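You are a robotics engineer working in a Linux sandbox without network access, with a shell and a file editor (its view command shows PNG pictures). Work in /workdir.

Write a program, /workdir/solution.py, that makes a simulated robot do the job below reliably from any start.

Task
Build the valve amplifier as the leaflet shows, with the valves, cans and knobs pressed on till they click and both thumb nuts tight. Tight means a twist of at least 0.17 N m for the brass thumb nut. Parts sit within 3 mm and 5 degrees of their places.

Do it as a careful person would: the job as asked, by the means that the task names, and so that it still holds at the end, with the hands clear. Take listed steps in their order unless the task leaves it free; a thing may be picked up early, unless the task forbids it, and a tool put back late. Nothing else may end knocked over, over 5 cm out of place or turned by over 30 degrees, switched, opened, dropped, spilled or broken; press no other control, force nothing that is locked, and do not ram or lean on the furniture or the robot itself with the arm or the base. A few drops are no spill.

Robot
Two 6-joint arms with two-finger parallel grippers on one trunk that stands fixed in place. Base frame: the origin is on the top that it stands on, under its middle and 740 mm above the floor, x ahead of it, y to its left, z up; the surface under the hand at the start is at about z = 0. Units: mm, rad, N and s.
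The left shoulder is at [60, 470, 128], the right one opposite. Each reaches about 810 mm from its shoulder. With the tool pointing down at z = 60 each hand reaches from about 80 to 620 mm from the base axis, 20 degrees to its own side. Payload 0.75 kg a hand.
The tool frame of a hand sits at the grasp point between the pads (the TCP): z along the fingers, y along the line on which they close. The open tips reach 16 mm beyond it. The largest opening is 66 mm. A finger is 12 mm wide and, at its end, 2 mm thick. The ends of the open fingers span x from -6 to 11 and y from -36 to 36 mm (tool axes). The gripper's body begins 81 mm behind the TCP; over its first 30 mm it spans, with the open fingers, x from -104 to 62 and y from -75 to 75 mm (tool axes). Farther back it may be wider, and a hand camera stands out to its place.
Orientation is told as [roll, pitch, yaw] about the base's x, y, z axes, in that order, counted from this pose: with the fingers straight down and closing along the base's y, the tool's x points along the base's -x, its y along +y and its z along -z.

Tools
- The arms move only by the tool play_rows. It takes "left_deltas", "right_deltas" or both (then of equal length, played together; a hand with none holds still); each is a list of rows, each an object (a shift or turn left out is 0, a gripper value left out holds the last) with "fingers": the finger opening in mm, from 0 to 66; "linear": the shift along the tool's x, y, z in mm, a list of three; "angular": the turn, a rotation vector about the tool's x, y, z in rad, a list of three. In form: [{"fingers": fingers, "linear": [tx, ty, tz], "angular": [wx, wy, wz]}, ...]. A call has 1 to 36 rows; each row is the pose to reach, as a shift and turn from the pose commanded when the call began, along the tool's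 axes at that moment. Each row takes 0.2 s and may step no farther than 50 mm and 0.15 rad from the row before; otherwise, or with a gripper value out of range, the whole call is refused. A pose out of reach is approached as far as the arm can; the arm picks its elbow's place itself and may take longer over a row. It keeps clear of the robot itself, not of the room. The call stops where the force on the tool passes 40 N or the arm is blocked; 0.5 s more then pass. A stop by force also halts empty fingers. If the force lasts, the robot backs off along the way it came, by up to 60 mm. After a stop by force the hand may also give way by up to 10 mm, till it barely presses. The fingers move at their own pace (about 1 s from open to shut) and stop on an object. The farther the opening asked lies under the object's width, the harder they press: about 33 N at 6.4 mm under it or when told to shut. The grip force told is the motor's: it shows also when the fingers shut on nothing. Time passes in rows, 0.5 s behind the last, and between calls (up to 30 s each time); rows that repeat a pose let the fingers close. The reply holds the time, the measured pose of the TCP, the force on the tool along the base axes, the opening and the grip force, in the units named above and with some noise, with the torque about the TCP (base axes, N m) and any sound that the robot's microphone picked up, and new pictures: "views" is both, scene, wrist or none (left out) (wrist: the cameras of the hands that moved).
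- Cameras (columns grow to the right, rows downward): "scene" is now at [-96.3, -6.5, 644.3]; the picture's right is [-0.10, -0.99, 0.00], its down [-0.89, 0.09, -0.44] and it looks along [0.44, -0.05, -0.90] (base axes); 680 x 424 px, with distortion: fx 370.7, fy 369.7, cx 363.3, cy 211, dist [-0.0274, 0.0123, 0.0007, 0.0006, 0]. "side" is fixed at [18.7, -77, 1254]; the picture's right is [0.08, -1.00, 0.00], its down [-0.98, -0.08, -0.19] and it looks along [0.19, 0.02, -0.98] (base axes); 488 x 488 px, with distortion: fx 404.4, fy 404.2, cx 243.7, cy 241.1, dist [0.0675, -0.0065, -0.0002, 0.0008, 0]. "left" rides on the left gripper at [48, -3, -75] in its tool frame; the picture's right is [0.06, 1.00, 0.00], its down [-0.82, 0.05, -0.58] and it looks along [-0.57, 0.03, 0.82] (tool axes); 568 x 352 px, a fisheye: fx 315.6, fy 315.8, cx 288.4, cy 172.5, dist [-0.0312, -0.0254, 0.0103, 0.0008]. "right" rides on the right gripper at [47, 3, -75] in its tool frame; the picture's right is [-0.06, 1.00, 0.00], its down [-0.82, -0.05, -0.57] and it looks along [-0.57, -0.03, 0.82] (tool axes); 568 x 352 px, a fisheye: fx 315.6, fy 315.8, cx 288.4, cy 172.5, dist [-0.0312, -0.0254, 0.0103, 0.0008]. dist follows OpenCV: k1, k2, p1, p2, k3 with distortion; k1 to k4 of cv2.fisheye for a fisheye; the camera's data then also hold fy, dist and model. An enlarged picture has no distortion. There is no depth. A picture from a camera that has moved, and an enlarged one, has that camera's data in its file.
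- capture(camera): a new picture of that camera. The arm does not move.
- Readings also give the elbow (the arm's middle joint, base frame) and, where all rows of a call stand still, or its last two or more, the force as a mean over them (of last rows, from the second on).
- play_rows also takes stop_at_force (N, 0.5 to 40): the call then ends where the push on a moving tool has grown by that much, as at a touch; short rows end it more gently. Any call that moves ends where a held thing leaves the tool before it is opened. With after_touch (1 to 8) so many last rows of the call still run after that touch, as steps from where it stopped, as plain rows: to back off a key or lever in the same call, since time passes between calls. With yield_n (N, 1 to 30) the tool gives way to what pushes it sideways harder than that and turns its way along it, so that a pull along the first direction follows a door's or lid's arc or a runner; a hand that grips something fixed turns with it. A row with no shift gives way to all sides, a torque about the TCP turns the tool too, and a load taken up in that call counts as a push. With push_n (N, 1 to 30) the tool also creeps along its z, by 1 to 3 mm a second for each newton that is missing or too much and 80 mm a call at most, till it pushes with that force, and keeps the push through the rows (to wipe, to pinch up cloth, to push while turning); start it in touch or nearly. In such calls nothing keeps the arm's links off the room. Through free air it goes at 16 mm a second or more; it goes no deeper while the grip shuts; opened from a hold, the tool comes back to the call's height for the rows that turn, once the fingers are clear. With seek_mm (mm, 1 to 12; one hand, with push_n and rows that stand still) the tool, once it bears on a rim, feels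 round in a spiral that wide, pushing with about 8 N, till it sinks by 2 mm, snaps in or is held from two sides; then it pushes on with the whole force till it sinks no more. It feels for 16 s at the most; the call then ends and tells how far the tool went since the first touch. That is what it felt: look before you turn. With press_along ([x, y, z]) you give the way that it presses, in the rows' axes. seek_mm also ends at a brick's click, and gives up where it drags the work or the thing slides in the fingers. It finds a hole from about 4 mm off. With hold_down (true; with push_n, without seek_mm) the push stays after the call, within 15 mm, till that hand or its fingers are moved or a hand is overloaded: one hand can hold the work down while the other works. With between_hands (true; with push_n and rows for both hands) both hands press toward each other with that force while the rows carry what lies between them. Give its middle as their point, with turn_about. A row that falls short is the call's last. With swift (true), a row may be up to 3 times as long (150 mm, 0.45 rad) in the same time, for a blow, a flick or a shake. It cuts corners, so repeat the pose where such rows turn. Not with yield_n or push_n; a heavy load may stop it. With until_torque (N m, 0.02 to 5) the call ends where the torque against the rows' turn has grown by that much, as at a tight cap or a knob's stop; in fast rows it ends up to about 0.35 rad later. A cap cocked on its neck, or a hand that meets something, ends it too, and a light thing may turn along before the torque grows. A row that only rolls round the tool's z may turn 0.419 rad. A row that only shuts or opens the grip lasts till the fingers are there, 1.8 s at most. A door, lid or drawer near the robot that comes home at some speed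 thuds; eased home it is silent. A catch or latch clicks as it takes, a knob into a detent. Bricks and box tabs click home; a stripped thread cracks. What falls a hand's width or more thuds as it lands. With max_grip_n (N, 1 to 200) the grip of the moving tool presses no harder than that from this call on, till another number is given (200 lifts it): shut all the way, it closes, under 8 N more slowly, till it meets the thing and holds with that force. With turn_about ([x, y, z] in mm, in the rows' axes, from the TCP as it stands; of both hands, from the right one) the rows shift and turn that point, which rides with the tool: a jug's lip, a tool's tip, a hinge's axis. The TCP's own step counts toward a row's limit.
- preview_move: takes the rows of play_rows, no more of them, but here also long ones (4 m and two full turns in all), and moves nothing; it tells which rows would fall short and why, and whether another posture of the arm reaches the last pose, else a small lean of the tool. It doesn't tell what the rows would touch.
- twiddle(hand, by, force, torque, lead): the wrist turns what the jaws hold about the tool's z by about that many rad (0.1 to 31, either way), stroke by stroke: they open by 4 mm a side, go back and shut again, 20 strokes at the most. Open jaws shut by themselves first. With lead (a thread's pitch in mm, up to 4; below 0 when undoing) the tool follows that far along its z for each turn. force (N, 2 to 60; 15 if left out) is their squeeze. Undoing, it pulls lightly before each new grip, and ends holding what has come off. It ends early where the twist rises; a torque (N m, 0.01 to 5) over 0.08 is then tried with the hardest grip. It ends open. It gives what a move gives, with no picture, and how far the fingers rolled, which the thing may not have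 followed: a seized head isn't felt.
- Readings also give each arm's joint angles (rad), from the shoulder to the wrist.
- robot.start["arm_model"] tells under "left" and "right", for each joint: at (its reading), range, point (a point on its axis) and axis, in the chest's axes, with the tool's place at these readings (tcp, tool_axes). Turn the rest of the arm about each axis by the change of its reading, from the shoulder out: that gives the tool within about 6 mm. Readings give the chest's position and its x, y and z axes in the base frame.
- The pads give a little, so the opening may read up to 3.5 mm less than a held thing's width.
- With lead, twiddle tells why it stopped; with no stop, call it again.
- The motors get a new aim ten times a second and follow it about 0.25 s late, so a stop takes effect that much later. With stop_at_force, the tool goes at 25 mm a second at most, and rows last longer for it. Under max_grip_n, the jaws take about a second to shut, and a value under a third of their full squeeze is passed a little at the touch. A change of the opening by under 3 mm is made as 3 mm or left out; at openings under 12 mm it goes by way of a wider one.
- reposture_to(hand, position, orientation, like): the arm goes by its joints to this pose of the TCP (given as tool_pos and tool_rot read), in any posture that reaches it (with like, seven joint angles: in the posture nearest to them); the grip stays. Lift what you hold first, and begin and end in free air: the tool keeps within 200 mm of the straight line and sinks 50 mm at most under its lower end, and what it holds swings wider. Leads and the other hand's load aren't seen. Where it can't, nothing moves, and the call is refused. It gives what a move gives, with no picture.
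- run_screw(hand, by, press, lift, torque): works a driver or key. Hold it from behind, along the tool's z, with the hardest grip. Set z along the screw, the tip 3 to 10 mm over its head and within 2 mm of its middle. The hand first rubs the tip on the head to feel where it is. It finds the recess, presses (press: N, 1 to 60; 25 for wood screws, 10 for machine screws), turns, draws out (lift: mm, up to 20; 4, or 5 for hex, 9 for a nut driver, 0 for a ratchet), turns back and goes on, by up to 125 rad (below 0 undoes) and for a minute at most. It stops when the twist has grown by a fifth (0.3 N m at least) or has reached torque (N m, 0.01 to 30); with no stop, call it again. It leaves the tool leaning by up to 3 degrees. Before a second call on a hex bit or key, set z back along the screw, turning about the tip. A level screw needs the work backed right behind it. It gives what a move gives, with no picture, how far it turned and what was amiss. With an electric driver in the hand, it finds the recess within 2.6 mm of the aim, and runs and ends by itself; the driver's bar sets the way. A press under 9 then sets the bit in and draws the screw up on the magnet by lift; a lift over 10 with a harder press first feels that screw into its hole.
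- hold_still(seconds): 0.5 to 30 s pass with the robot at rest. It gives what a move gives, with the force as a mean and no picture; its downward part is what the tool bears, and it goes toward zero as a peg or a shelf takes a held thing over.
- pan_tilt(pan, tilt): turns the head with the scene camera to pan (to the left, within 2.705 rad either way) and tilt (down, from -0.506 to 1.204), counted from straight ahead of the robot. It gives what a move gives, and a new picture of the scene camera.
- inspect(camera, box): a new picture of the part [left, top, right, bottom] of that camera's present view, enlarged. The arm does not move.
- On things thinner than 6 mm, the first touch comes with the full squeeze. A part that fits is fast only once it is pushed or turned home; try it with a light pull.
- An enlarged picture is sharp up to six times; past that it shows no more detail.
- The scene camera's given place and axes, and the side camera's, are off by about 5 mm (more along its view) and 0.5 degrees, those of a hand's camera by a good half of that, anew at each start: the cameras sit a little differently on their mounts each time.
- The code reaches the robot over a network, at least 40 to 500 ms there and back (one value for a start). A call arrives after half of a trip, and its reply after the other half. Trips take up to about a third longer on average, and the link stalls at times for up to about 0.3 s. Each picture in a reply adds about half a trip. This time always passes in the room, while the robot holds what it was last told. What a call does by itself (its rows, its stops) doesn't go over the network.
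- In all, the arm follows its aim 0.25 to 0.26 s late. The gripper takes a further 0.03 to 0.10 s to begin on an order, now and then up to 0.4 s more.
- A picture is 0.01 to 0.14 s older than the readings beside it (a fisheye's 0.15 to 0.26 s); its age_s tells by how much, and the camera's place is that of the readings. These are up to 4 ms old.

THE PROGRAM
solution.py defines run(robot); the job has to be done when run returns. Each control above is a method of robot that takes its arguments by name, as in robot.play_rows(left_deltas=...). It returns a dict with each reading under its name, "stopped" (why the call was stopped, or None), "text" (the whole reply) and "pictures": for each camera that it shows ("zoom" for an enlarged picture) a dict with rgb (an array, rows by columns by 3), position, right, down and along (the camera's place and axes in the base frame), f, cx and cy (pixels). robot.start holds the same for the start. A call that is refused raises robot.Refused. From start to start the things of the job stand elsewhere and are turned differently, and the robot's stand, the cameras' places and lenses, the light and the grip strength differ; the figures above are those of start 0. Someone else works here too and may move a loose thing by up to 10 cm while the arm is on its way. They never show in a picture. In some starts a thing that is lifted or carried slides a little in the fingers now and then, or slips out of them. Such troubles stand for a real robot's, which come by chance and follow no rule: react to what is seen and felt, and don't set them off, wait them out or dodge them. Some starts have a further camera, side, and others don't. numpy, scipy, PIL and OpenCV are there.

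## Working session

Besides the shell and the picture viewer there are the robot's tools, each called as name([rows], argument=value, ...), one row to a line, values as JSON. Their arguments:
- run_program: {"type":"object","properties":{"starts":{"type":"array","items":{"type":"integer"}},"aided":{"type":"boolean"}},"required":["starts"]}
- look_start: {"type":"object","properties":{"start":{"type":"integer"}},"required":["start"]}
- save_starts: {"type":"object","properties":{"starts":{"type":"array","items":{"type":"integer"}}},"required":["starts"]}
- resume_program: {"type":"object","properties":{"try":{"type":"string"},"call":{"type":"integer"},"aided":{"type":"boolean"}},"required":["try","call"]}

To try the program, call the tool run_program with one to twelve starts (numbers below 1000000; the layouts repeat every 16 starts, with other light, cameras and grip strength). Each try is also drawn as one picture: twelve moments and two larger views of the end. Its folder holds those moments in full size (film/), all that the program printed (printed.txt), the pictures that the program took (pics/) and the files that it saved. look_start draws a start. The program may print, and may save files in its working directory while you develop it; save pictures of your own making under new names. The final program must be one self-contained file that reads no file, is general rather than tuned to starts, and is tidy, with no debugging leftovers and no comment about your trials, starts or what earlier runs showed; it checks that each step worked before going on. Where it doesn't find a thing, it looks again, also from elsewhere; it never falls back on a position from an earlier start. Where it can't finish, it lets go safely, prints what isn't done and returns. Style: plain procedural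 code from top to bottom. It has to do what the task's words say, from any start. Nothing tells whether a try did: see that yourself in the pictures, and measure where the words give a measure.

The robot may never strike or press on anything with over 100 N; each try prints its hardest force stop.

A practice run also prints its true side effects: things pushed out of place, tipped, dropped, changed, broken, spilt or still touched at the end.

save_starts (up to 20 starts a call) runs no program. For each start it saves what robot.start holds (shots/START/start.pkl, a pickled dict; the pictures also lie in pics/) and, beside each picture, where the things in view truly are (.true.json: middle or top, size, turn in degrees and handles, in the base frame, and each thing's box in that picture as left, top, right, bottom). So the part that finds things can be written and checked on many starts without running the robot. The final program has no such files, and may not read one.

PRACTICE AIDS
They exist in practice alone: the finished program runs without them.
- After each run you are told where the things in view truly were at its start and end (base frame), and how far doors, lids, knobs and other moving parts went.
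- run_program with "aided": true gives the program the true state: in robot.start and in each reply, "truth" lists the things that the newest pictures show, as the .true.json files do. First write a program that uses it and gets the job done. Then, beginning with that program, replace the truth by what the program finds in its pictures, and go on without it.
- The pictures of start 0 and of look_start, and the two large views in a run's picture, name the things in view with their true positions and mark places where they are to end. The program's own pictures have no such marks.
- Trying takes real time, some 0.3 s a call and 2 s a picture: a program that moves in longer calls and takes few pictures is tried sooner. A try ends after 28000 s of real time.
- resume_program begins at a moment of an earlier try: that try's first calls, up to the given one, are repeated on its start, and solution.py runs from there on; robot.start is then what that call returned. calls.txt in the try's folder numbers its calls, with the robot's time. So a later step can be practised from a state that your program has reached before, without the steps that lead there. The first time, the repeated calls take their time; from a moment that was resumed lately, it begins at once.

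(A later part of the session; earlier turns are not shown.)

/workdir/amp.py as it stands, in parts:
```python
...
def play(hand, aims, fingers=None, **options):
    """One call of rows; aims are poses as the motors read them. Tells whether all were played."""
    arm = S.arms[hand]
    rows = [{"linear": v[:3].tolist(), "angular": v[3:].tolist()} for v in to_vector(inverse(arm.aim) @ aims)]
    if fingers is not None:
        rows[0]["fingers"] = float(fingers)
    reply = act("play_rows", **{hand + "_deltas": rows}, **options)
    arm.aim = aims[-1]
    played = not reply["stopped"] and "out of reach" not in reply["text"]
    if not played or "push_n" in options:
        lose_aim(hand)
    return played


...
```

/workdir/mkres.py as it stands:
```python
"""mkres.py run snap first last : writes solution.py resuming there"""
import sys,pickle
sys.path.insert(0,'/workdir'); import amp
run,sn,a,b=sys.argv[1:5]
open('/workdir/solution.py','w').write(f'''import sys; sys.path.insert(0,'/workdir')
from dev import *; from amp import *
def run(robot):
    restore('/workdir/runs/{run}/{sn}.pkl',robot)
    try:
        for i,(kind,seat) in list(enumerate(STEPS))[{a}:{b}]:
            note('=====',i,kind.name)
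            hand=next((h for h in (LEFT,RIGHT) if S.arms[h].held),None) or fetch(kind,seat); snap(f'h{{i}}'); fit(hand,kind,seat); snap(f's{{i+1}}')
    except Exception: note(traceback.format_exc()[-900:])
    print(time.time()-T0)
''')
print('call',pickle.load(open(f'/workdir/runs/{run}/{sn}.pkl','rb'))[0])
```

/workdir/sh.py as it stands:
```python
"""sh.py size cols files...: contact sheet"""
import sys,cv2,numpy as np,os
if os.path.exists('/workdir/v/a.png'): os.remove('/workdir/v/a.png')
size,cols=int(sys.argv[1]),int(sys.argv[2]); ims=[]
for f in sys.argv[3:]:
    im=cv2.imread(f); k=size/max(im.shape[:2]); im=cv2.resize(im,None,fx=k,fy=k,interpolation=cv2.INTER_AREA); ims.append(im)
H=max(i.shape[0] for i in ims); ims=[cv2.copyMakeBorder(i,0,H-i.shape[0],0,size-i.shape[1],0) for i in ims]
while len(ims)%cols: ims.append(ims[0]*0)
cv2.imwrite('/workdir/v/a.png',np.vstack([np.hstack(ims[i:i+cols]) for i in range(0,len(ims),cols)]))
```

resume_program(try="014_start2", call=347)

```text
start 2: the program ran to its end; ended at 1446 s after 312 calls; force stops 0; side effects: amp rectifier is still touched; picture: runs/015_start2/film.png
truly, at the start (base frame, mm): amplifier chassis middle [329.0, -108.0, 57.0], turned -92.0 degrees; valve guard middle [478.0, -100.0, 19.0], turned -90.0 degrees; output transformer middle [484.0, -315.0, 25.0], turned 56.0 degrees; valve shield middle [315.0, -485.0, 33.0], turned 23.0 degrees; guard spacer middle [124.0, -214.0, 26.0], turned -19.0 degrees; output transformer middle [544.0, -443.0, 25.0], turned -120.0 degrees; valve shield middle [356.0, -365.0, 33.0], turned 2.0 degrees; guard spacer middle [180.0, -102.0, 26.0], turned -26.0 degrees; rectifier valve middle [328.0, 325.0, 16.0], turned 164.0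 degrees; capacitor can middle [105.0, 128.0, 15.0], turned 137.0 degrees; capacitor can middle [506.0, 143.0, 15.0], turned 98.0 degrees; input valve middle [495.0, 234.0, 15.0], turned 172.0 degrees; input valve middle [475.0, 351.0, 15.0], turned 102.0 degrees; power valve middle [497.0, 172.0, 45.0], turned -10.0 degrees; power valve middle [191.0, 280.0, 15.0], turned 92.0 degrees; brass thumb nut middle [51.0, -332.0, 7.0], turned 162.0 degrees
truly, at the end (base frame, mm): amplifier chassis middle [329.0, -108.0, 57.0], turned -92.0 degrees; valve guard middle [478.0, -100.0, 19.0], turned -90.0 degrees; output transformer middle [387.0, -229.0, 70.0], turned 88.0 degrees; valve shield middle [321.0, -137.0, 78.0], turned 153.0 degrees; guard spacer middle [316.0, -250.0, 71.0], turned -10.0 degrees; output transformer middle [394.0, 11.0, 70.0], turned -92.0 degrees; valve shield middle [321.0, -78.0, 78.0], turned 113.0 degrees; guard spacer middle [325.0, 35.0, 71.0], turned -87.0 degrees; rectifier valve middle [391.0, -109.0, 96.0], turned 11.0 degrees; capacitor can middle [392.0, -57.0, 82.0], turned 1.0 degrees; capacitor can middle [389.0, -161.0, 82.0], turned -92.0 degrees; input valve middle [320.0, -137.0, 81.0], turned -10.0 degrees; input valve middle [322.0, -77.0, 81.0], turned -73.0 degrees; power valve middle [323.0, -19.0, 91.0], turned -127.0 degrees; power valve middle [318.0, -195.0, 91.0], turned -28.0 degrees; brass thumb nut middle [51.0, -332.0, 7.0], turned 162.0 degrees
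569.6089677810669
```

```bash
cd /workdir/runs/015_start2 && grep -v "settle\|travel\|snapshot\|  grip\|turn\|closed\|last look\|descen\|reached\|meeting\|held [a-z]* \[[0-9.]*\]\|examined" log.txt | cut -c1-150 | tail -60; grep "heard\|out of reach\|seek" acts.txt | sed 's/.press_along[^]]*]//; s/play_rows//; s/p=.*stop=//' | cut -c1-330
```

```text
[347 719s] ===== 5 power valve
[350 726s] held right [0.29 0.38] [ 0.27  0.09  1.03  0.   -0.    0.  ] [0.34, 0.34, 0.33, 0.28]
[354 736s] lowered [0.61 0.45 1.38] stopped in row 4 ( [-2.1, -2.3, -1.9]
[355 739s] pushed 28 {} [-1.85 -3.25 -0.34] None [-4.1, -7.1, 31.1] 28.20
[356 742s] pushed 1.50 {} [-0.54 -1.15 -0.62] None [-4.4, -6.9, 5.2] 28.20
[358 746s] ===== 6 power valve
[391 825s] right sees 0.33 [-1.79 -1.95  2.23  0.01 -0.    0.  ]
[405 853s] held right [0.33 0.41] [ 0.77  0.2   0.02  0.   -0.   -0.  ] [0.37, 0.37, 0.27, 0.37]
[410 866s] lowered [ 0.61 -0.4   1.63] stopped in row 4 ( [-0.2, 0.2, 3.2]
[411 868s] pushed 28 {} [-1.02 -2.42  0.02] None [-3.8, -5.9, 27.0] 28.50
[412 871s] pushed 1.50 {} [ 0.47 -0.78 -0.13] None [-3.1, -3.0, 5.5] 28.50
[414 876s] ===== 7 input valve
[447 960s] right sees 0.35 [-1.65  0.8   1.19 -0.02 -0.01 -0.  ]
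[461 988s] held right [0.35 0.48] [ 0.18 -0.19  2.01  0.   -0.   -0.  ] [0.42, 0.42, 0.32, 0.42]
[466 1000s] lowered [0.3  0.12 0.67] stopped in row 4 ( [-1.5, -3.1, -1.8]
[467 1003s] pushed 28 {} [-1.24 -1.73 -1.28] None [-5.9, -8.6, 28.9] 26.60
[468 1006s] pushed 1.50 {} [-0.45 -1.03 -1.54] None [-3.8, -5.3, 6.1] 26.60
[470 1010s] ===== 8 input valve
[502 1087s] right sees 0.32 [ 0.99 -0.46  1.22  0.   -0.05  0.  ]
[516 1117s] held right [0.33 0.48] [-1.75  0.52  3.74 -0.    0.03  0.  ] [0.41, 0.4, 0.35, 0.39]
[519 1121s] held right [0.32 0.49] [ 0.03  0.1  -0.68 -0.    0.   -0.  ] [0.41, 0.4, 0.4, 0.4]
[523 1131s] lowered [-0.58 -0.14  0.73] stopped in row 4 ( [-1.7, -0.9, 4.2]
[524 1134s] pushed 28 {} [-0.91 -0.39 -0.72] None [-7.8, -8.6, 29.8] 26.90
[525 1137s] pushed 1.50 {} [-0.26  0.15 -0.83] None [-3.7, -4.2, 6.3] 26.90
[527 1141s] ===== 9 valve shield
[549 1184s] held right [0.6  0.44] [ 0.55  0.56  0.28 -0.    0.    0.  ] [0.52, 0.52, 0.52, 0.52]
[554 1198s] lowered [0.42 0.8  0.67] stopped in row 8 ( [-0.6, -2.7, -2.0]
[555 1201s] pushed 1.50 {} [0.83 0.18 0.49] None [-1.3, -1.6, -0.4] 39.00
[557 1204s] ===== 10 valve shield
[577 1243s] held right [0.51 0.48] [ 0.05  0.98  0.71 -0.   -0.    0.  ] [0.49, 0.47, 0.49, 0.49]
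[582 1257s] lowered [ 2.5  -1.34 13.7 ] stopped in row 7 ( [-0.8, -0.7, -0.8]
[583 1263s] pushed 12 {'seek_mm': 4} [ 0.55 -1.1  -0.64] stopped in row 10  [-0.8, -1.1, 0.9] 38.10
[584 1266s] pushed 1.50 {} [ 0.6  -1.16 -0.63] None [-0.1, -1.9, 0.1] 38.10
[586 1269s] ===== 11 guard spacer
[608 1314s] held left [0.64 0.47] [ 0.59 -1.1   0.62  0.    0.   -0.  ] [0.55, 0.55, 0.55, 0.55]
[613 1328s] lowered [ 0.63  0.08 -0.14] None [0.8, 0.5, 7.2]
[615 1332s] ===== 12 guard spacer
[636 1372s] held right [0.64 0.48] [ 0.29  0.58  0.86 -0.    0.    0.  ] [0.56, 0.56, 0.56, 0.56]
[641 1384s] lowered [-0.3   0.89 55.24] stopped in row 3 ( [-1.7, -0.7, -1.7]
[642 1405s] pushed 12 {'seek_mm': 4} [-0.12 -0.14 -1.42] None [1.6, -3.5, 11.0] 17.60
[643 1408s] pushed 1.50 {} [-0.6  -0.36 -1.35] None [2.5, -3.4, 6.2] 17.60
[645 1412s] ===== 13 valve guard
[659 1446s] Traceback (most recent call last):
  File "solution.py", line 8, in run
    hand=next((h for h in (LEFT,RIGHT) if S.arms[h].held),None) or fetch(kind,seat); snap(f'h{i}'); fit(hand,kind,seat); snap(f's{i+1}')
                                                                   ~~~~~^^^^^^^^^^^
  File "/workdir/amp.py", line 1409, in fetch
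    use = pick(plan.hand, part, bound_for)
  File "/workdir/amp.py", line 1287, in pick
    raise Trouble(f"the fingers met something before they were round the {kind.name}")
amp.Trouble: the fingers met something before they were round the valve guard

355  {'right_deltas': 10, 'push_n': 28, } t=738.6 None heard: snap
411  {'right_deltas': 10, 'push_n': 28, } t=868.4 None heard: snap
467  {'right_deltas': 10, 'push_n': 28, } t=1003.1 None heard: snap
524  {'right_deltas': 10, 'push_n': 28, } t=1134.0 None heard: snap
583  {'right_deltas': 10, 'push_n': 12, , 'seek_mm': 4} t=1262.6 stopped in row 10 (right hand): it sank and bears again, or is held from tw the right tool went since the first touch: [1.9, -2.8, -13.8]
642  {'right_deltas': 10, 'push_n': 12, , 'seek_mm': 4} t=1405.1 None the right tool went since the first touch: [-0.3, 0.3, -1.1]
```

```bash
cd /workdir && wc -l src/*.py dev.py mkres.py build.py sh.py && cat src/10_head.py src/20_geometry.py src/30_arm.py
```

```text
   26 src/10_head.py
   83 src/20_geometry.py
  165 src/30_arm.py
   92 src/40_camera.py
  101 src/44_shapes.py
  148 src/46_fit.py
  170 src/48_world.py
  157 src/50_calibrate.py
  138 src/55_find.py
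  338 src/60_pick.py
   71 src/70_seat.py
   10 src/90_run.py
   73 dev.py
   16 mkres.py
    5 build.py
    9 sh.py
 1602 total
"""Builds the valve amplifier with two soft arms.

The cameras and both arms are first calibrated against the dots on the chassis. Then each part
is found, picked, measured in the hand, put in its place and checked, in the leaflet's order.

Lengths are in mm and angles in rad. A pose is a 4 x 4 matrix. A part's own frame has its origin
in the middle of its lower end and z pointing up along it.
"""
import itertools
from types import SimpleNamespace as Record

import cv2
import numpy as np
from scipy import ndimage
from scipy.optimize import least_squares
from scipy.spatial import cKDTree
from scipy.spatial.transform import Rotation

# All that the program has found out so far; run() fills it.
S = Record()


class Trouble(Exception):
    """An attempt that did not work; the text says why."""


# ---------------------------------------------------------------- geometry

X, Y, Z = range(3)


def shift(x=0.0, y=0.0, z=0.0):
    offset = np.stack(np.broadcast_arrays(x, y, z), -1)
    pose = np.tile(np.eye(4), offset.shape[:-1] + (1, 1))
    pose[..., :3, 3] = offset
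    return pose


def turn(axis, angle):
    i, j = (axis + 1) % 3, (axis + 2) % 3
    pose = np.tile(np.eye(4), np.shape(angle) + (1, 1))
    pose[..., i, i] = pose[..., j, j] = np.cos(angle)
    pose[..., j, i] = np.sin(angle)
    pose[..., i, j] = -np.sin(angle)
    return pose


def frame(axes, origin):
    pose = np.eye(4)
    pose[:3, :3], pose[:3, 3] = axes, origin
    return pose


def from_vector(v):
    """The pose for a shift (first three numbers) and a rotation vector (last three)."""
    return frame(cv2.Rodrigues(np.array(v[3:], float))[0], v[:3])


def to_vector(pose):
    return np.concatenate([pose[..., :3, 3], Rotation.from_matrix(pose[..., :3, :3]).as_rotvec()], -1)


def inverse(pose):
    return np.linalg.inv(pose)


def apply(pose, points):
    """Points given in the frame of a pose (or of several), in the outer frame."""
    points = np.asarray(points, float)
    origin = pose[..., :3, 3] if points.ndim == 1 else pose[..., None, :3, 3]
    return points @ np.swapaxes(pose[..., :3, :3], -1, -2) + origin


def length(v):
    return np.linalg.norm(v, axis=-1)


def unit(v):
    return v / np.maximum(length(v), 1e-9)[..., None]


def wrap(angle):
    return (angle + np.pi) % (2 * np.pi) - np.pi


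def heading(v):
    return np.arctan2(v[..., 1], v[..., 0])


def circle(radius, z, angles):
    return np.stack(np.broadcast_arrays(radius * np.cos(angles), radius * np.sin(angles), z), -1)


def around(count):
    return np.arange(count) * 2 * np.pi / count


def grid(low, high, step, z=0.0):
    steps = np.broadcast_to(step, 2)
    x, y = np.meshgrid(*(np.arange(a, b + 1e-6, s) for a, b, s in zip(low, high, steps)), indexing="ij")
    return np.stack([x, y, np.full(x.shape, float(z))], -1)


def between(a, b, shares):
    """Poses on the straight way from a to b."""
    step = to_vector(inverse(a) @ b)
    return np.array([a @ from_vector(step * share) for share in shares])


# ---------------------------------------------------------------- the arms

LEFT, RIGHT = "left", "right"
SHOULDER = {LEFT: (60, 470, 128), RIGHT: (60, -470, 128)}
UPPER_ARM, CRANK, FOREARM, WRIST_TO_TCP = 305.94, 0.1974, 300.0, 199.8
LOWEST = np.array([-2.6, -1.5, 0.42, -2.3, 0.3, -2.98])  # clear of the stops and of singular postures
HIGHEST = np.array([2.6, 1.17, 2.95, 2.3, 2.14, 2.98])
PARKED = np.array([0.0, -0.6, 1.85, 0.0, 1.85, 0.0])
DOWN = turn(Y, np.pi)
# Friction leaves each joint short of its aim. It lags by USUAL_LAG when it goes the way of the
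# sign of DEAD_BAND, as it does on the way down, and by DEAD_BAND less when it goes the other way.
DEAD_BAND = np.array([0.007, 0.028, 0.013, 0.01, -0.01, 0.008])
USUAL_LAG = np.array([0.0035, -0.002, 0.001, 0.005, -0.005, 0.004])
RUN_UP = np.array([0.008, 0.022, 0.012, 0.01, -0.01, 0.008])


def links(hand, q):
    """The frames of the elbow, the wrist and the tool for these joint angles."""
    elbow = shift(*SHOULDER[hand]) @ turn(Z, q[..., 0]) @ turn(Y, q[..., 1] + CRANK) @ shift(z=UPPER_ARM)
    wrist = elbow @ turn(Y, q[..., 2] - CRANK) @ shift(z=FOREARM)
    tool = wrist @ turn(Z, q[..., 3]) @ turn(Y, q[..., 4]) @ turn(Z, q[..., 5]) @ shift(z=WRIST_TO_TCP)
    return elbow, wrist, tool


def solve_joints(hand, pose):
    """Joint angles for a tool pose, elbow up; NaN where it is too far."""
    centre = pose[..., :3, 3] - WRIST_TO_TCP * pose[..., :3, 2] - SHOULDER[hand]
    far = length(centre)
    with np.errstate(invalid="ignore"):
        bend = np.arccos((far ** 2 - UPPER_ARM ** 2 - FOREARM ** 2) / (2 * UPPER_ARM * FOREARM))
    lean = np.arccos(centre[..., 2] / far) - np.arctan2(FOREARM * np.sin(bend), UPPER_ARM + FOREARM * np.cos(bend))
    rest = turn(Y, -lean - bend) @ turn(Z, -heading(centre)) @ pose
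    return np.stack([heading(centre), lean - CRANK, bend + CRANK, np.arctan2(rest[..., 1, 2], rest[..., 0, 2]),
                     np.arccos(np.clip(rest[..., 2, 2], -1, 1)), np.arctan2(rest[..., 2, 1], -rest[..., 2, 0])], -1)


def tool_pose(hand, motors):
    """Where the tool truly is at these motor readings."""
    arm = S.arms[hand]
    return arm.base @ links(hand, motors + arm.offsets)[2]


def motors_for(hand, pose):
    arm = S.arms[hand]
    return wrap(solve_joints(hand, inverse(arm.base) @ pose) - arm.offsets)


def joint_room(motors):
    """How far the nearest joint is from its limit; below zero where the pose is out of reach."""
    return np.nan_to_num(np.minimum(motors - LOWEST, HIGHEST - motors).min(-1), nan=-1.0)


def read_pose(hand):
    axes = Rotation.from_euler("xyz", S.now[hand + "_tool_rot"]).as_matrix()
    return frame(axes @ DOWN[:3, :3], S.now[hand + "_tool_pos"])


def motors_now(hand):
    return solve_joints(hand, read_pose(hand))


def tool_now(hand):
    return tool_pose(hand, motors_now(hand))


def opening(hand):
    return S.now[hand + "_gripper_width"]


def act(name, **arguments):
    """One call to the robot; keeps its readings."""
    try:
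        reply = getattr(S.robot, name)(**arguments)
    except S.robot.Refused as refusal:
        raise Trouble(f"the robot refused a call: {refusal}") from None
    if "left_tool_pos" in reply:
        S.now = reply
    return reply


def play(hand, aims, fingers=None, **options):
    """One call of rows; aims are poses as the motors read them. Tells whether all were played."""
    arm = S.arms[hand]
    rows = [{"linear": v[:3].tolist(), "angular": v[3:].tolist()} for v in to_vector(inverse(arm.aim) @ aims)]
    if fingers is not None:
        rows[0]["fingers"] = float(fingers)
    reply = act("play_rows", **{hand + "_deltas": rows}, **options)
    arm.aim = aims[-1]
    played = not reply["stopped"] and "out of reach" not in reply["text"]
    if not played or "push_n" in options:
        lose_aim(hand)
    return played


def lose_aim(hand):
    """After a stop or a push the commanded pose is only known to be near the measured one."""
    arm = S.arms[hand]
    arm.goal, arm.backwards, arm.aim_known = motors_now(hand), np.zeros(6), False
    arm.aim = links(hand, arm.goal + arm.lag)[2]


def reset_aim(hand):
    """In free air, command a known pose again."""
    arm = S.arms[hand]
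    if not arm.aim_known:
        lose_aim(hand)
        angles = Rotation.from_matrix((arm.aim @ DOWN)[:3, :3]).as_euler("xyz")
        act("reposture_to", hand=hand, position=arm.aim[:3, 3].tolist(), orientation=angles.tolist(),
            like=list(S.now[hand + "_joint angles"]))
        arm.aim_known = True


def follow(hand, waypoints, step=45.0, **options):
    """Go by the joints through these motor angles, about `step` mm a row, making up for friction."""
    arm = S.arms[hand]
    aims, last = [], solve_joints(hand, arm.aim)
    for goal in waypoints:
        arm.backwards = np.where(abs(goal - arm.goal) > 2e-4, (goal - arm.goal) * DEAD_BAND < 0, arm.backwards)
        ends = np.array([arm.goal, goal]) + arm.lag - DEAD_BAND * arm.backwards
        fine = links(hand, np.linspace(*ends, 13))[2]
        moves = to_vector(inverse(fine[:-1]) @ fine[1:])
        count = int(12 * max(length(moves[:, :3]).max() / step, length(moves[:, 3:]).max() / 0.135)) + 1
        rows = np.linspace(*ends, count + 1)[1:]
        jump = to_vector(inverse(links(hand, last)[2]) @ links(hand, rows[0])[2])
        if length(jump[:3]) > 49 or length(jump[3:]) > 0.145:
            aims.append((last + rows[0]) / 2)
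        aims += list(rows)
        arm.goal, last = goal, rows[-1]
    poses = links(hand, np.array(aims))[2]
    return all(play(hand, poses[first:first + 36], **options) for first in range(0, len(poses), 36))


def set_fingers(hand, width, **options):
    return play(hand, S.arms[hand].aim[None], fingers=width, **options)


def tool_goal(hand):
    return tool_pose(hand, S.arms[hand].goal)


def slide(hand, end, step=12.0, **options):
    """Move the tool in a straight line to a pose."""
    way = to_vector(inverse(tool_goal(hand)) @ end)
    count = int(max(length(way[:3]) / step, length(way[3:]) / 0.1)) + 1
    motors = motors_for(hand, between(tool_goal(hand), end, np.linspace(0, 1, count + 1)[1:]))
    if joint_room(motors).min() < -0.12:
        raise Trouble("a straight move is out of reach")
    return follow(hand, [*motors, motors[-1]], **options)


def settle(hand, pose, within=0.6):
    """Bring the tool exactly to a pose in free air, learning how far each joint lags."""
    arm, goal = S.arms[hand], motors_for(hand, pose)
    if joint_room(goal) < -0.1:
        raise Trouble("the place is out of reach")
    reset_aim(hand)
    for _ in range(4):
        if not follow(hand, goal - np.outer((1, 1, 0.5, 0.15, 0, 0), RUN_UP)):
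            raise Trouble("the hand met something on its way")
        note("   settle", hand, tool_now(hand)[:3, 3] - pose[:3, 3], 1000 * (goal - motors_now(hand)))  # dev
        arm.lag = np.clip(arm.lag + 0.8 * (goal - motors_now(hand)), USUAL_LAG - 0.02, USUAL_LAG + 0.02)
        if length(tool_now(hand)[:3, 3] - pose[:3, 3]) < within:
            break
```

```bash
cd /workdir && cat src/40_camera.py src/44_shapes.py src/46_fit.py
```

```text
# ---------------------------------------------------------------- cameras

SCENE = "scene"
WORK_AREA = [(20, -480, 0), (20, 380, 0), (720, -600, 60), (720, 420, 60), (150, -560, 60), (150, 420, 60)]


def given_pose(picture):
    u, _, v = np.linalg.svd(np.column_stack([picture["right"], picture["down"], picture["along"]]))
    return frame(u @ v, picture["position"])


def camera_pose(camera, given=None):
    """The true pose of a camera: now, or when it was said to be at `given`."""
    if camera == SCENE:
        return S.scene_pose
    arm = S.arms[camera]
    motors = motors_now(camera) if given is None else solve_joints(camera, given @ inverse(arm.given_mount))
    return tool_pose(camera, motors) @ arm.mount


def raw_pixels(camera, rays):
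    """Where rays in a camera's frame fall in its plain, distorted picture."""
    lens = S.robot.start["pictures"][camera]
    off_axis = np.maximum(length(rays[:, :2]), 1e-9)
    angle = np.arctan2(off_axis, rays[:, 2])
    radius = angle if lens.get("model") == "fisheye" else np.tan(np.minimum(angle, 1.05))
    radius = radius * (1 + lens["dist"][0] * radius ** 2 + lens["dist"][1] * radius ** 4)
    return rays[:, :2] * (lens["f"] * radius / off_axis)[:, None] + (lens["cx"], lens["cy"])


def box_round(camera, points):
    """The part of a camera's picture that holds these points."""
    pixels = raw_pixels(camera, apply(inverse(camera_pose(camera)), points))
    size = S.robot.start["pictures"][camera]["rgb"].shape[1::-1]
    return np.clip(pixels.min(0), 0, size), np.clip(pixels.max(0), 0, size)


def enlarge(camera, low, high):
    if (high - low).min() < 8:
        raise Trouble(f"the place is out of the {camera} camera's view")
    box = [int(v) for v in (*np.floor(low), *np.ceil(high))]
    picture = act("inspect", camera=camera, box=box)["pictures"]["zoom"]
    given = given_pose(picture)
    return Record(camera=camera, rgb=picture["rgb"], f=picture["f"], centre=np.array([picture["cx"], picture["cy"]]),
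                  given=given, pose=camera_pose(camera, given), hidden_by=hand_hulls(camera))


def look(camera, points):
    """An enlarged picture that shows these points."""
    return enlarge(camera, *box_round(camera, np.asarray(points, float)))


def panorama(points, tiles=3, f=1000.0):
    """One sharp picture from the scene camera, put together from enlarged ones."""
    low, high = box_round(SCENE, np.asarray(points, float))
    size = (high - low) / tiles
    parts = [enlarge(SCENE, np.maximum(low + size * cell - 2, low), np.minimum(low + size * np.add(cell, 1) + 2, high))
             for cell in np.ndindex(tiles, tiles)]
    corners = np.array([(np.array([(0, 0), p.rgb.shape[1::-1]]) - p.centre) * f / p.f for p in parts]).reshape(-1, 2)
    centre = -np.floor(corners.min(0))
    width, height = np.ceil(corners.max(0) + centre).astype(int)
    rgb = np.zeros((height, width, 3), np.uint8)
    for part in parts:
        scale = f / part.f
        matrix = np.column_stack([scale * np.eye(2), centre - scale * part.centre])
        warped = cv2.warpAffine(part.rgb, matrix, (width, height))
        shown = cv2.warpAffine(np.uint8(part.rgb.any(-1)), matrix, (width, height), flags=cv2.INTER_NEAREST)
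        inside = cv2.erode(shown, np.ones((3, 3))) > 0
        rgb[inside] = warped[inside]
    return Record(camera=SCENE, rgb=rgb, f=f, centre=centre, pose=S.scene_pose, hidden_by=[])


def project(view, points, pose=None):
    local = apply(inverse(view.pose if pose is None else pose), points)
    return view.f * local[..., :2] / np.maximum(local[..., 2:], 1.0) + view.centre


def on_level(view, pixels, z):
    """The points at height z that these pixels show."""
    flat = (np.asarray(pixels, float) - view.centre) / view.f
    rays = np.concatenate([flat, np.ones_like(flat[..., :1])], -1) @ view.pose[:3, :3].T
    return view.pose[:3, 3] + rays * ((z - view.pose[2, 3]) / np.minimum(rays[..., 2:], -1e-3))


def pixels_per_mm(view, point):
    return view.f / max(apply(inverse(view.pose), point)[2], 1.0)


def cube(centre, half):
    return np.asarray(centre, float) + np.multiply(half, 2 * np.array(list(np.ndindex(2, 2, 2))) - 1)


# ---------------------------------------------------------------- what the parts look like

ANY, RED, YELLOW, BLUE, BLACK, COPPER, BRASS, GREY, PAPER, DARK = range(10)
# Each colour's log(red / green), log(blue / green) and log(brightness) against the chassis's
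# plate: the middles, then the spreads.
COLOURS = {RED: ((0.9, 0.06, -1.0), (0.4, 0.2, 0.9)), YELLOW: ((0.12, -1.15, -0.6), (0.15, 0.55, 0.9)),
           BLUE: ((-0.38, 0.75, -0.85), (0.28, 0.33, 0.9)), BLACK: ((-0.06, 0.12, -1.7), (0.25, 0.25, 0.75)),
           COPPER: ((0.42, -0.27, -0.85), (0.2, 0.2, 0.9)), BRASS: ((0.2, -0.85, -0.8), (0.13, 0.35, 0.9)),
           GREY: ((-0.07, 0.15, -0.4), (0.13, 0.13, 1.2)), PAPER: ((0, 0.05, 0.05), (0.12, 0.2, 0.35)),
           DARK: ((0.2, -0.2, -2.2), (1.5, 1.5, 1.0))}
UP, UNDER = (0, 0, 1), (0, 0, -1)


def piece(points, colour=ANY, weight=1.0, facing=None, solid=False):
    """A convex piece of a thing. A flat one shows only from the side that it is facing."""
    return Record(points=np.asarray(points, float), colour=colour, weight=weight, facing=facing, solid=solid)


def disc(radius, z, x=0.0, y=0.0):
    return circle(radius, z, around(32)) + (x, y, 0)


def drum(radius, low, high, rounding=0.0):
    bends = np.linspace(0, np.pi / 2, 5 if rounding else 1)
    return np.concatenate([disc(radius, low)] + [disc(radius - rounding * (1 - np.cos(a)), high - rounding * (1 - np.sin(a)))
                                                 for a in bends])


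def rounded_block(half, rounding):
    ball = unit(np.array([p for p in np.ndindex(3, 3, 3) if p != (1, 1, 1)]) - 1.0)
    return (cube((0, 0, half[2]), np.subtract(half, rounding))[:, None] + rounding * ball).reshape(-1, 3)


def part_kind(name, shape, half, height, mark, sign, grip, width=None, plugs_in=False):
    """At the point `mark` a part shows its `sign`: a colour, or rings of these radii.
    For fitting it is held from above at the height `grip`, where it is `width` wide."""
    return Record(name=name, shape=shape, half=np.broadcast_to(half, 2), is_round=np.isscalar(half), height=height,
                  mark=np.array(mark, float), sign=sign, grip=grip, width=width or 2 * np.min(half), plugs_in=plugs_in)


def plug():
    return [piece(drum(9.3, 2, 13), ANY, 0.4), piece(drum(4, 0, 13), ANY, 0.4)]


def valve(name, colour, radius, height):
    glass = radius - 0.9
    shape = [piece(drum(radius, 13, 31.5, 0.8), colour, 1.6, solid=True), piece(drum(glass, 31.5, height, 7.5), ANY, 0.7),
             piece(disc(radius, 13), colour, 0.5, UNDER), piece(disc(radius - 0.5, 31.5), ANY, 0.5, UP),
             piece(disc(glass - 0.9, 36), ANY, 0.3), piece(disc(glass - 0.9, height - 15.5), ANY, 0.3)] + plug()
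    return part_kind(name, shape, radius, height, (0, 0, 22), colour, height - 12, 2 * glass, plugs_in=True)


def tube(radius, bore, low, high, colour, inside):
    return [piece(drum(radius, low, high), colour), piece(disc(radius, high), colour, 1.0, UP),
            piece(disc(bore, high), inside, 1.0 + 4 / bore, UP), piece(disc(bore, 0), inside, 1.0, UNDER)]


RECTIFIER = valve("rectifier valve", BLACK, 16, 99)
POWER_VALVE = valve("power valve", RED, 15.5, 89)
INPUT_VALVE = valve("input valve", YELLOW, 14.5, 69)
CAN = part_kind("capacitor can", [piece(drum(15, 13, 71, 1.5), BLUE, solid=True), piece(disc(12, 71), GREY, 0.7, UP)] + plug(),
                15, 71, (0, 0, 38), BLUE, 59, plugs_in=True)
SHIELD = part_kind("valve shield", tube(20, 17.7, 0, 66, COPPER, ANY), 20, 66, (0, 0, 22), COPPER, 60)
SPACER = part_kind("guard spacer", tube(10, 2.9, 0, 52, GREY, DARK), 10, 52, (0, 0, 52), (2.9, 10), 48)
NUT = part_kind("thumb nut", tube(12.2, 2.8, 5, 14, BRASS, DARK), 12.2, 14, (0, 0, 12), BRASS, 19)
KNOB = part_kind("knob", [piece(drum(13.7, 0, 18, 1.0), BLACK), piece(disc(12.2, 18), GREY, 1.0, UP)], 13.7, 18, (0, 0, 18), (12.2,), 19)
TRANSFORMER = part_kind(
    "output transformer",
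    [piece(rounded_block((26, 23, 25), 4), BLACK), piece(cube((0, 0, 50), (26, 10, 0)), GREY, 1.0, UP),
     *(piece(cube((side * 26, 0, 25), (0, 10, 25)), GREY, 0.5, (side, 0, 0)) for side in (-1, 1))],
    (26, 23), 50, (0, 0, 15), BLACK, 42)
GUARD = part_kind(
    "valve guard",
    [piece(cube((0, 0, 5), (156, 28, 0)), GREY, 0.6, UP),
     *(piece(disc(radius, 5, side * x), ANY, 1.0, UP) for radius, x in ((21.4, 30), (17.9, 88), (3, 143)) for side in (-1, 1))],
    (156, 28), 5, (30, 0, 5), (21.4,), 12)
KINDS = {kind.name: kind for kind in (TRANSFORMER, RECTIFIER, CAN, POWER_VALVE, INPUT_VALVE, SHIELD, SPACER, GUARD, NUT, KNOB)}
LEAFLET_HALF, LEAFLET_SLANT, LEAFLET_LEAN = 214, 292, 0.61
GUARD_REST_Z, RACK_LIFT = 16.0, 8.0

# The chassis's frame lies on the table under its middle, x along it and y towards its back.
PLATE_Z, SOCKET_Z, STUD_TOP, SHAFT_TOP = 45.0, 59.5, 114.0, 58.0
FRONT_ROW, BACK_ROW = -8, 62
SOCKETS = np.array([(x, FRONT_ROW, SOCKET_Z) for x in (-88, -30, 30, 88)] + [(x, BACK_ROW, SOCKET_Z) for x in (-52, 0, 52)])
PIN_HOLES = np.concatenate([socket + circle(8.73, 0, around(8)) for socket in SOCKETS])
DIAL_DOTS = np.concatenate([circle(18.77, PLATE_Z, np.radians(np.linspace(-45, 225, 11))) + (x, -71.1, 0)
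                            for x in (-49.4, 49.4)])
DOTS = np.concatenate([PIN_HOLES, DIAL_DOTS])


def pair(kind, x, y, z):
    return [(kind, shift(side * x, y, z)) for side in (-1, 1)]


# The leaflet's steps in their order: each part's kind and its seat on the chassis.
STEPS = (pair(TRANSFORMER, 119, 61, PLATE_Z) + [(RECTIFIER, shift(0, BACK_ROW, 46.5))] + pair(CAN, 52, BACK_ROW, 46.5)
         + pair(POWER_VALVE, 88, FRONT_ROW, 46.5) + pair(INPUT_VALVE, 30, FRONT_ROW, 46.5) + pair(SHIELD, 30, FRONT_ROW, PLATE_Z)
         + pair(SPACER, 143, FRONT_ROW, PLATE_Z) + [(GUARD, shift(0, FRONT_ROW, 97))] + pair(NUT, 143, FRONT_ROW, 102)
         + pair(KNOB, 50, -72, 47.5))


# ---------------------------------------------------------------- fitting shapes to pictures

DIRECTIONS = 12


def tint_of(rgb):
    red, green, blue = np.log(np.moveaxis(rgb, -1, 0) + np.float32(0.04))
    return np.stack([red - green, blue - green, (red + green + blue) / 3], -1)


def patch(view, points, detail):
    """The part of a view round these points, at most `detail` pixels a mm, as edge and colour maps."""
    pixels = project(view, points)
    size = view.rgb.shape[1::-1]
    low, high = np.clip(pixels.min(0), 0, size).astype(int), np.clip(pixels.max(0) + 1, 0, size).astype(int)
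    scale = pixels_per_mm(view, np.mean(points, 0))
    shrink = min(1.0, detail / scale)
    if (high - low).min() * shrink < 8:
        return None
    crop = view.rgb[low[1]:high[1], low[0]:high[0]]
    rgb = cv2.resize(np.float32(crop / S.white[view.camera]), None, fx=shrink, fy=shrink, interpolation=cv2.INTER_AREA)
    smooth = cv2.GaussianBlur(rgb, (0, 0), 0.9)
    down, across = np.gradient(smooth, axis=(0, 1))
    xx, xy, yy = (across * across).sum(-1), (across * down).sum(-1), (down * down).sum(-1)
    slopes = np.array([np.sqrt(abs(xx * c * c + 2 * xy * c * s + yy * s * s))
                       for c, s, _ in circle(1, 0, around(DIRECTIONS) / 2).astype(np.float32)])
    edges = np.maximum(slopes - np.roll(slopes, DIRECTIONS // 2, 0) - 0.004, 0)
    edges *= cv2.erode(np.uint8(rgb.any(-1)), np.ones((7, 7)))
    return Record(camera=view.camera, pose=view.pose, f=view.f * shrink, centre=(view.centre - low + 0.5) * shrink - 0.5,
                  scale=scale * shrink, edges=edges / (edges + 0.012), hidden_by=view.hidden_by, tint=tint_of(smooth))


def likeness(tint, colour):
    """From 0 to 1: how well these tints match a colour."""
    if colour == ANY:
        return np.ones(tint.shape[:-1], np.float32)
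    middle, spread = np.float32(COLOURS[colour])
    return 1 / (1 + (((tint - middle) / spread) ** 2).sum(-1) ** 2)


def hull_of(pixels):
    return cv2.convexHull(np.float32(pixels), returnPoints=False)[:, 0]


def silhouette(view, points):
    pixels = project(view, points)
    return pixels[hull_of(pixels)]


def within(pixels, corners, margin=0.0):
    """Which pixels lie inside a convex hull by more than the margin."""
    along = unit(np.roll(corners, -1, 0) - corners)
    inward = along[:, ::-1] * (-1, 1)
    return (pixels @ inward.T - (corners * inward).sum(1)).min(1) > margin


def outline(view, pieces, pose, spacing=2.5):
    """Points on the edges that a thing shows, with each one's inward direction in the picture."""
    eye = apply(inverse(pose), view.pose[:3, 3])
    shown = []
    for part in pieces:
        middle = part.points.mean(0)
        if part.facing is None or unit(eye - middle) @ part.facing > 0.12:
            pixels = project(view, apply(pose, part.points))
            ring = hull_of(pixels)
            shown.append((part, length(eye - middle), part.points[ring], pixels[ring]))
    covers = [(-1, silhouette(view, points)) for points in view.hidden_by]
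    covers += [(far, pixels) for part, far, _, pixels in shown if part.solid]
    rows = []
    for part, far, corners, pixels in shown:
        sides = np.roll(pixels, -1, 0) - pixels
        marks = np.append(0, length(sides).cumsum())
        count = int(marks[-1] * far / view.f / spacing) + 4
        at = (np.arange(count) + 0.5) * marks[-1] / count
        side = np.searchsorted(marks, at) - 1
        share = ((at - marks[side]) / np.diff(marks)[side])[:, None]
        points = corners[side] + share * (np.roll(corners, -1, 0) - corners)[side]
        seen = project(view, apply(pose, points))
        clear = ((seen > 2) & (seen < np.array(view.tint.shape[1::-1]) - 3)).all(1)
        for nearer, cover in covers:
            if nearer < far and part.facing is None or nearer < 0:
                clear &= ~within(seen, cover, -1.0)
        rows.append(np.column_stack([points, unit(sides[side])[:, ::-1] * (-1, 1), np.full(count, part.colour),
                                     np.full(count, part.weight)])[clear])
    rows = np.concatenate(rows)
    return Record(points=rows[:, :3], inward=rows[:, 3:5], colours=rows[:, 5].astype(int), weights=rows[:, 6],
                  direction=np.round(heading(rows[:, 3:5]) * DIRECTIONS / np.pi).astype(int) % DIRECTIONS)


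def inset(view):
    """How many pixels inside an edge its colour is read."""
    return 1.6 + 0.3 * view.scale


def nearest_pixel(image, pixels):
    height, width = image.shape[:2]
    return np.clip((pixels[..., 1] + 0.5).astype(int), 0, height - 1), np.clip((pixels[..., 0] + 0.5).astype(int), 0, width - 1)


def rough_scores(view, pieces, pose, poses):
    """How well each of many poses near one fits a picture, give or take a millimetre or two."""
    if not hasattr(view, "wide_edges"):
        view.wide_edges = np.array([cv2.blur(cv2.dilate(e, np.ones((3, 3))), (3, 3)) for e in view.edges])
        view.likeness = np.array([likeness(view.tint, colour) for colour in range(len(COLOURS) + 1)])
    line = outline(view, pieces, pose, 4.0)
    pixels = project(view, apply(poses, line.points))
    edge = view.wide_edges[(line.direction, *nearest_pixel(view.tint, pixels))]
    colour = view.likeness[(line.colours, *nearest_pixel(view.tint, pixels + (inset(view) + 1) * line.inward))]
    return (edge * (0.2 + 0.8 * colour)) @ line.weights / (line.weights.sum() + 3)


def edge_offsets(view, line, pose, reach):
    """For each outline point: how far inward the matching edge lies, and how sure that is."""
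    steps = np.arange(-int(3 * reach) - 2, int(3 * reach) + 3)
    pixels = project(view, apply(pose, line.points))[:, None] + steps[:, None] * line.inward[:, None]
    layers = np.broadcast_to(line.direction[:, None], pixels.shape[:2])
    edge = ndimage.map_coordinates(view.edges, [layers, pixels[..., 1], pixels[..., 0]], order=1)
    before, here, after = edge[:, :-2], edge[:, 1:-1], edge[:, 2:]
    offsets = steps[1:-1] + np.clip(0.5 * (after - before) / np.maximum(2 * here - before - after, 1e-6), -0.5, 0.5)
    sure = here * (here > before) * (here >= after) * np.exp(-0.5 * (offsets / reach) ** 2)
    tint = view.tint[nearest_pixel(view.tint, pixels[:, 1:-1] + inset(view) * line.inward[:, None])]
    for colour in np.unique(line.colours):
        sure[line.colours == colour] *= 0.2 + 0.8 * likeness(tint[line.colours == colour], colour)
    return (sure ** 2 * offsets).sum(1) / ((sure ** 2).sum(1) + 1e-9), sure.max(1, initial=0)


def refine(views, pieces, start, pivot, doubt, reaches=(2.0, 1.5, 1.0, 0.7, 0.5, 0.3, 0.3)):
    """Fit a pose to the edges in these patches. Gives it with a score from 0 to 1 for each patch.

    `doubt` tells how far the pose may be off: a shift and a turn in the frame `pivot`."""
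    change, pose, local = np.zeros(6), start, inverse(pivot) @ start
    for reach in reaches:
        nudged = pivot @ np.array([from_vector(change + d) for d in np.diag([1e-3] * 6)]) @ local
        normal, pull, scores = np.diag(np.power(doubt, -2.0)), -change * np.power(doubt, -2.0), []
        for view in views:
            line = outline(view, pieces, pose)
            spread = max(reach * view.scale, 0.9)
            offsets, sure = edge_offsets(view, line, pose, spread)
            moves = project(view, apply(nudged, line.points)) - project(view, apply(pose, line.points))
            slopes = (moves * line.inward).sum(-1) / 1e-3
            weights = sure * line.weights / spread ** 2
            normal, pull = normal + (slopes * weights) @ slopes.T, pull + slopes @ (weights * offsets)
            scores.append(sure @ line.weights / (line.weights.sum() + 5))
        change = change + np.linalg.solve(normal, pull)
        pose = pivot @ from_vector(change) @ local
    return pose, np.array(scores)
```

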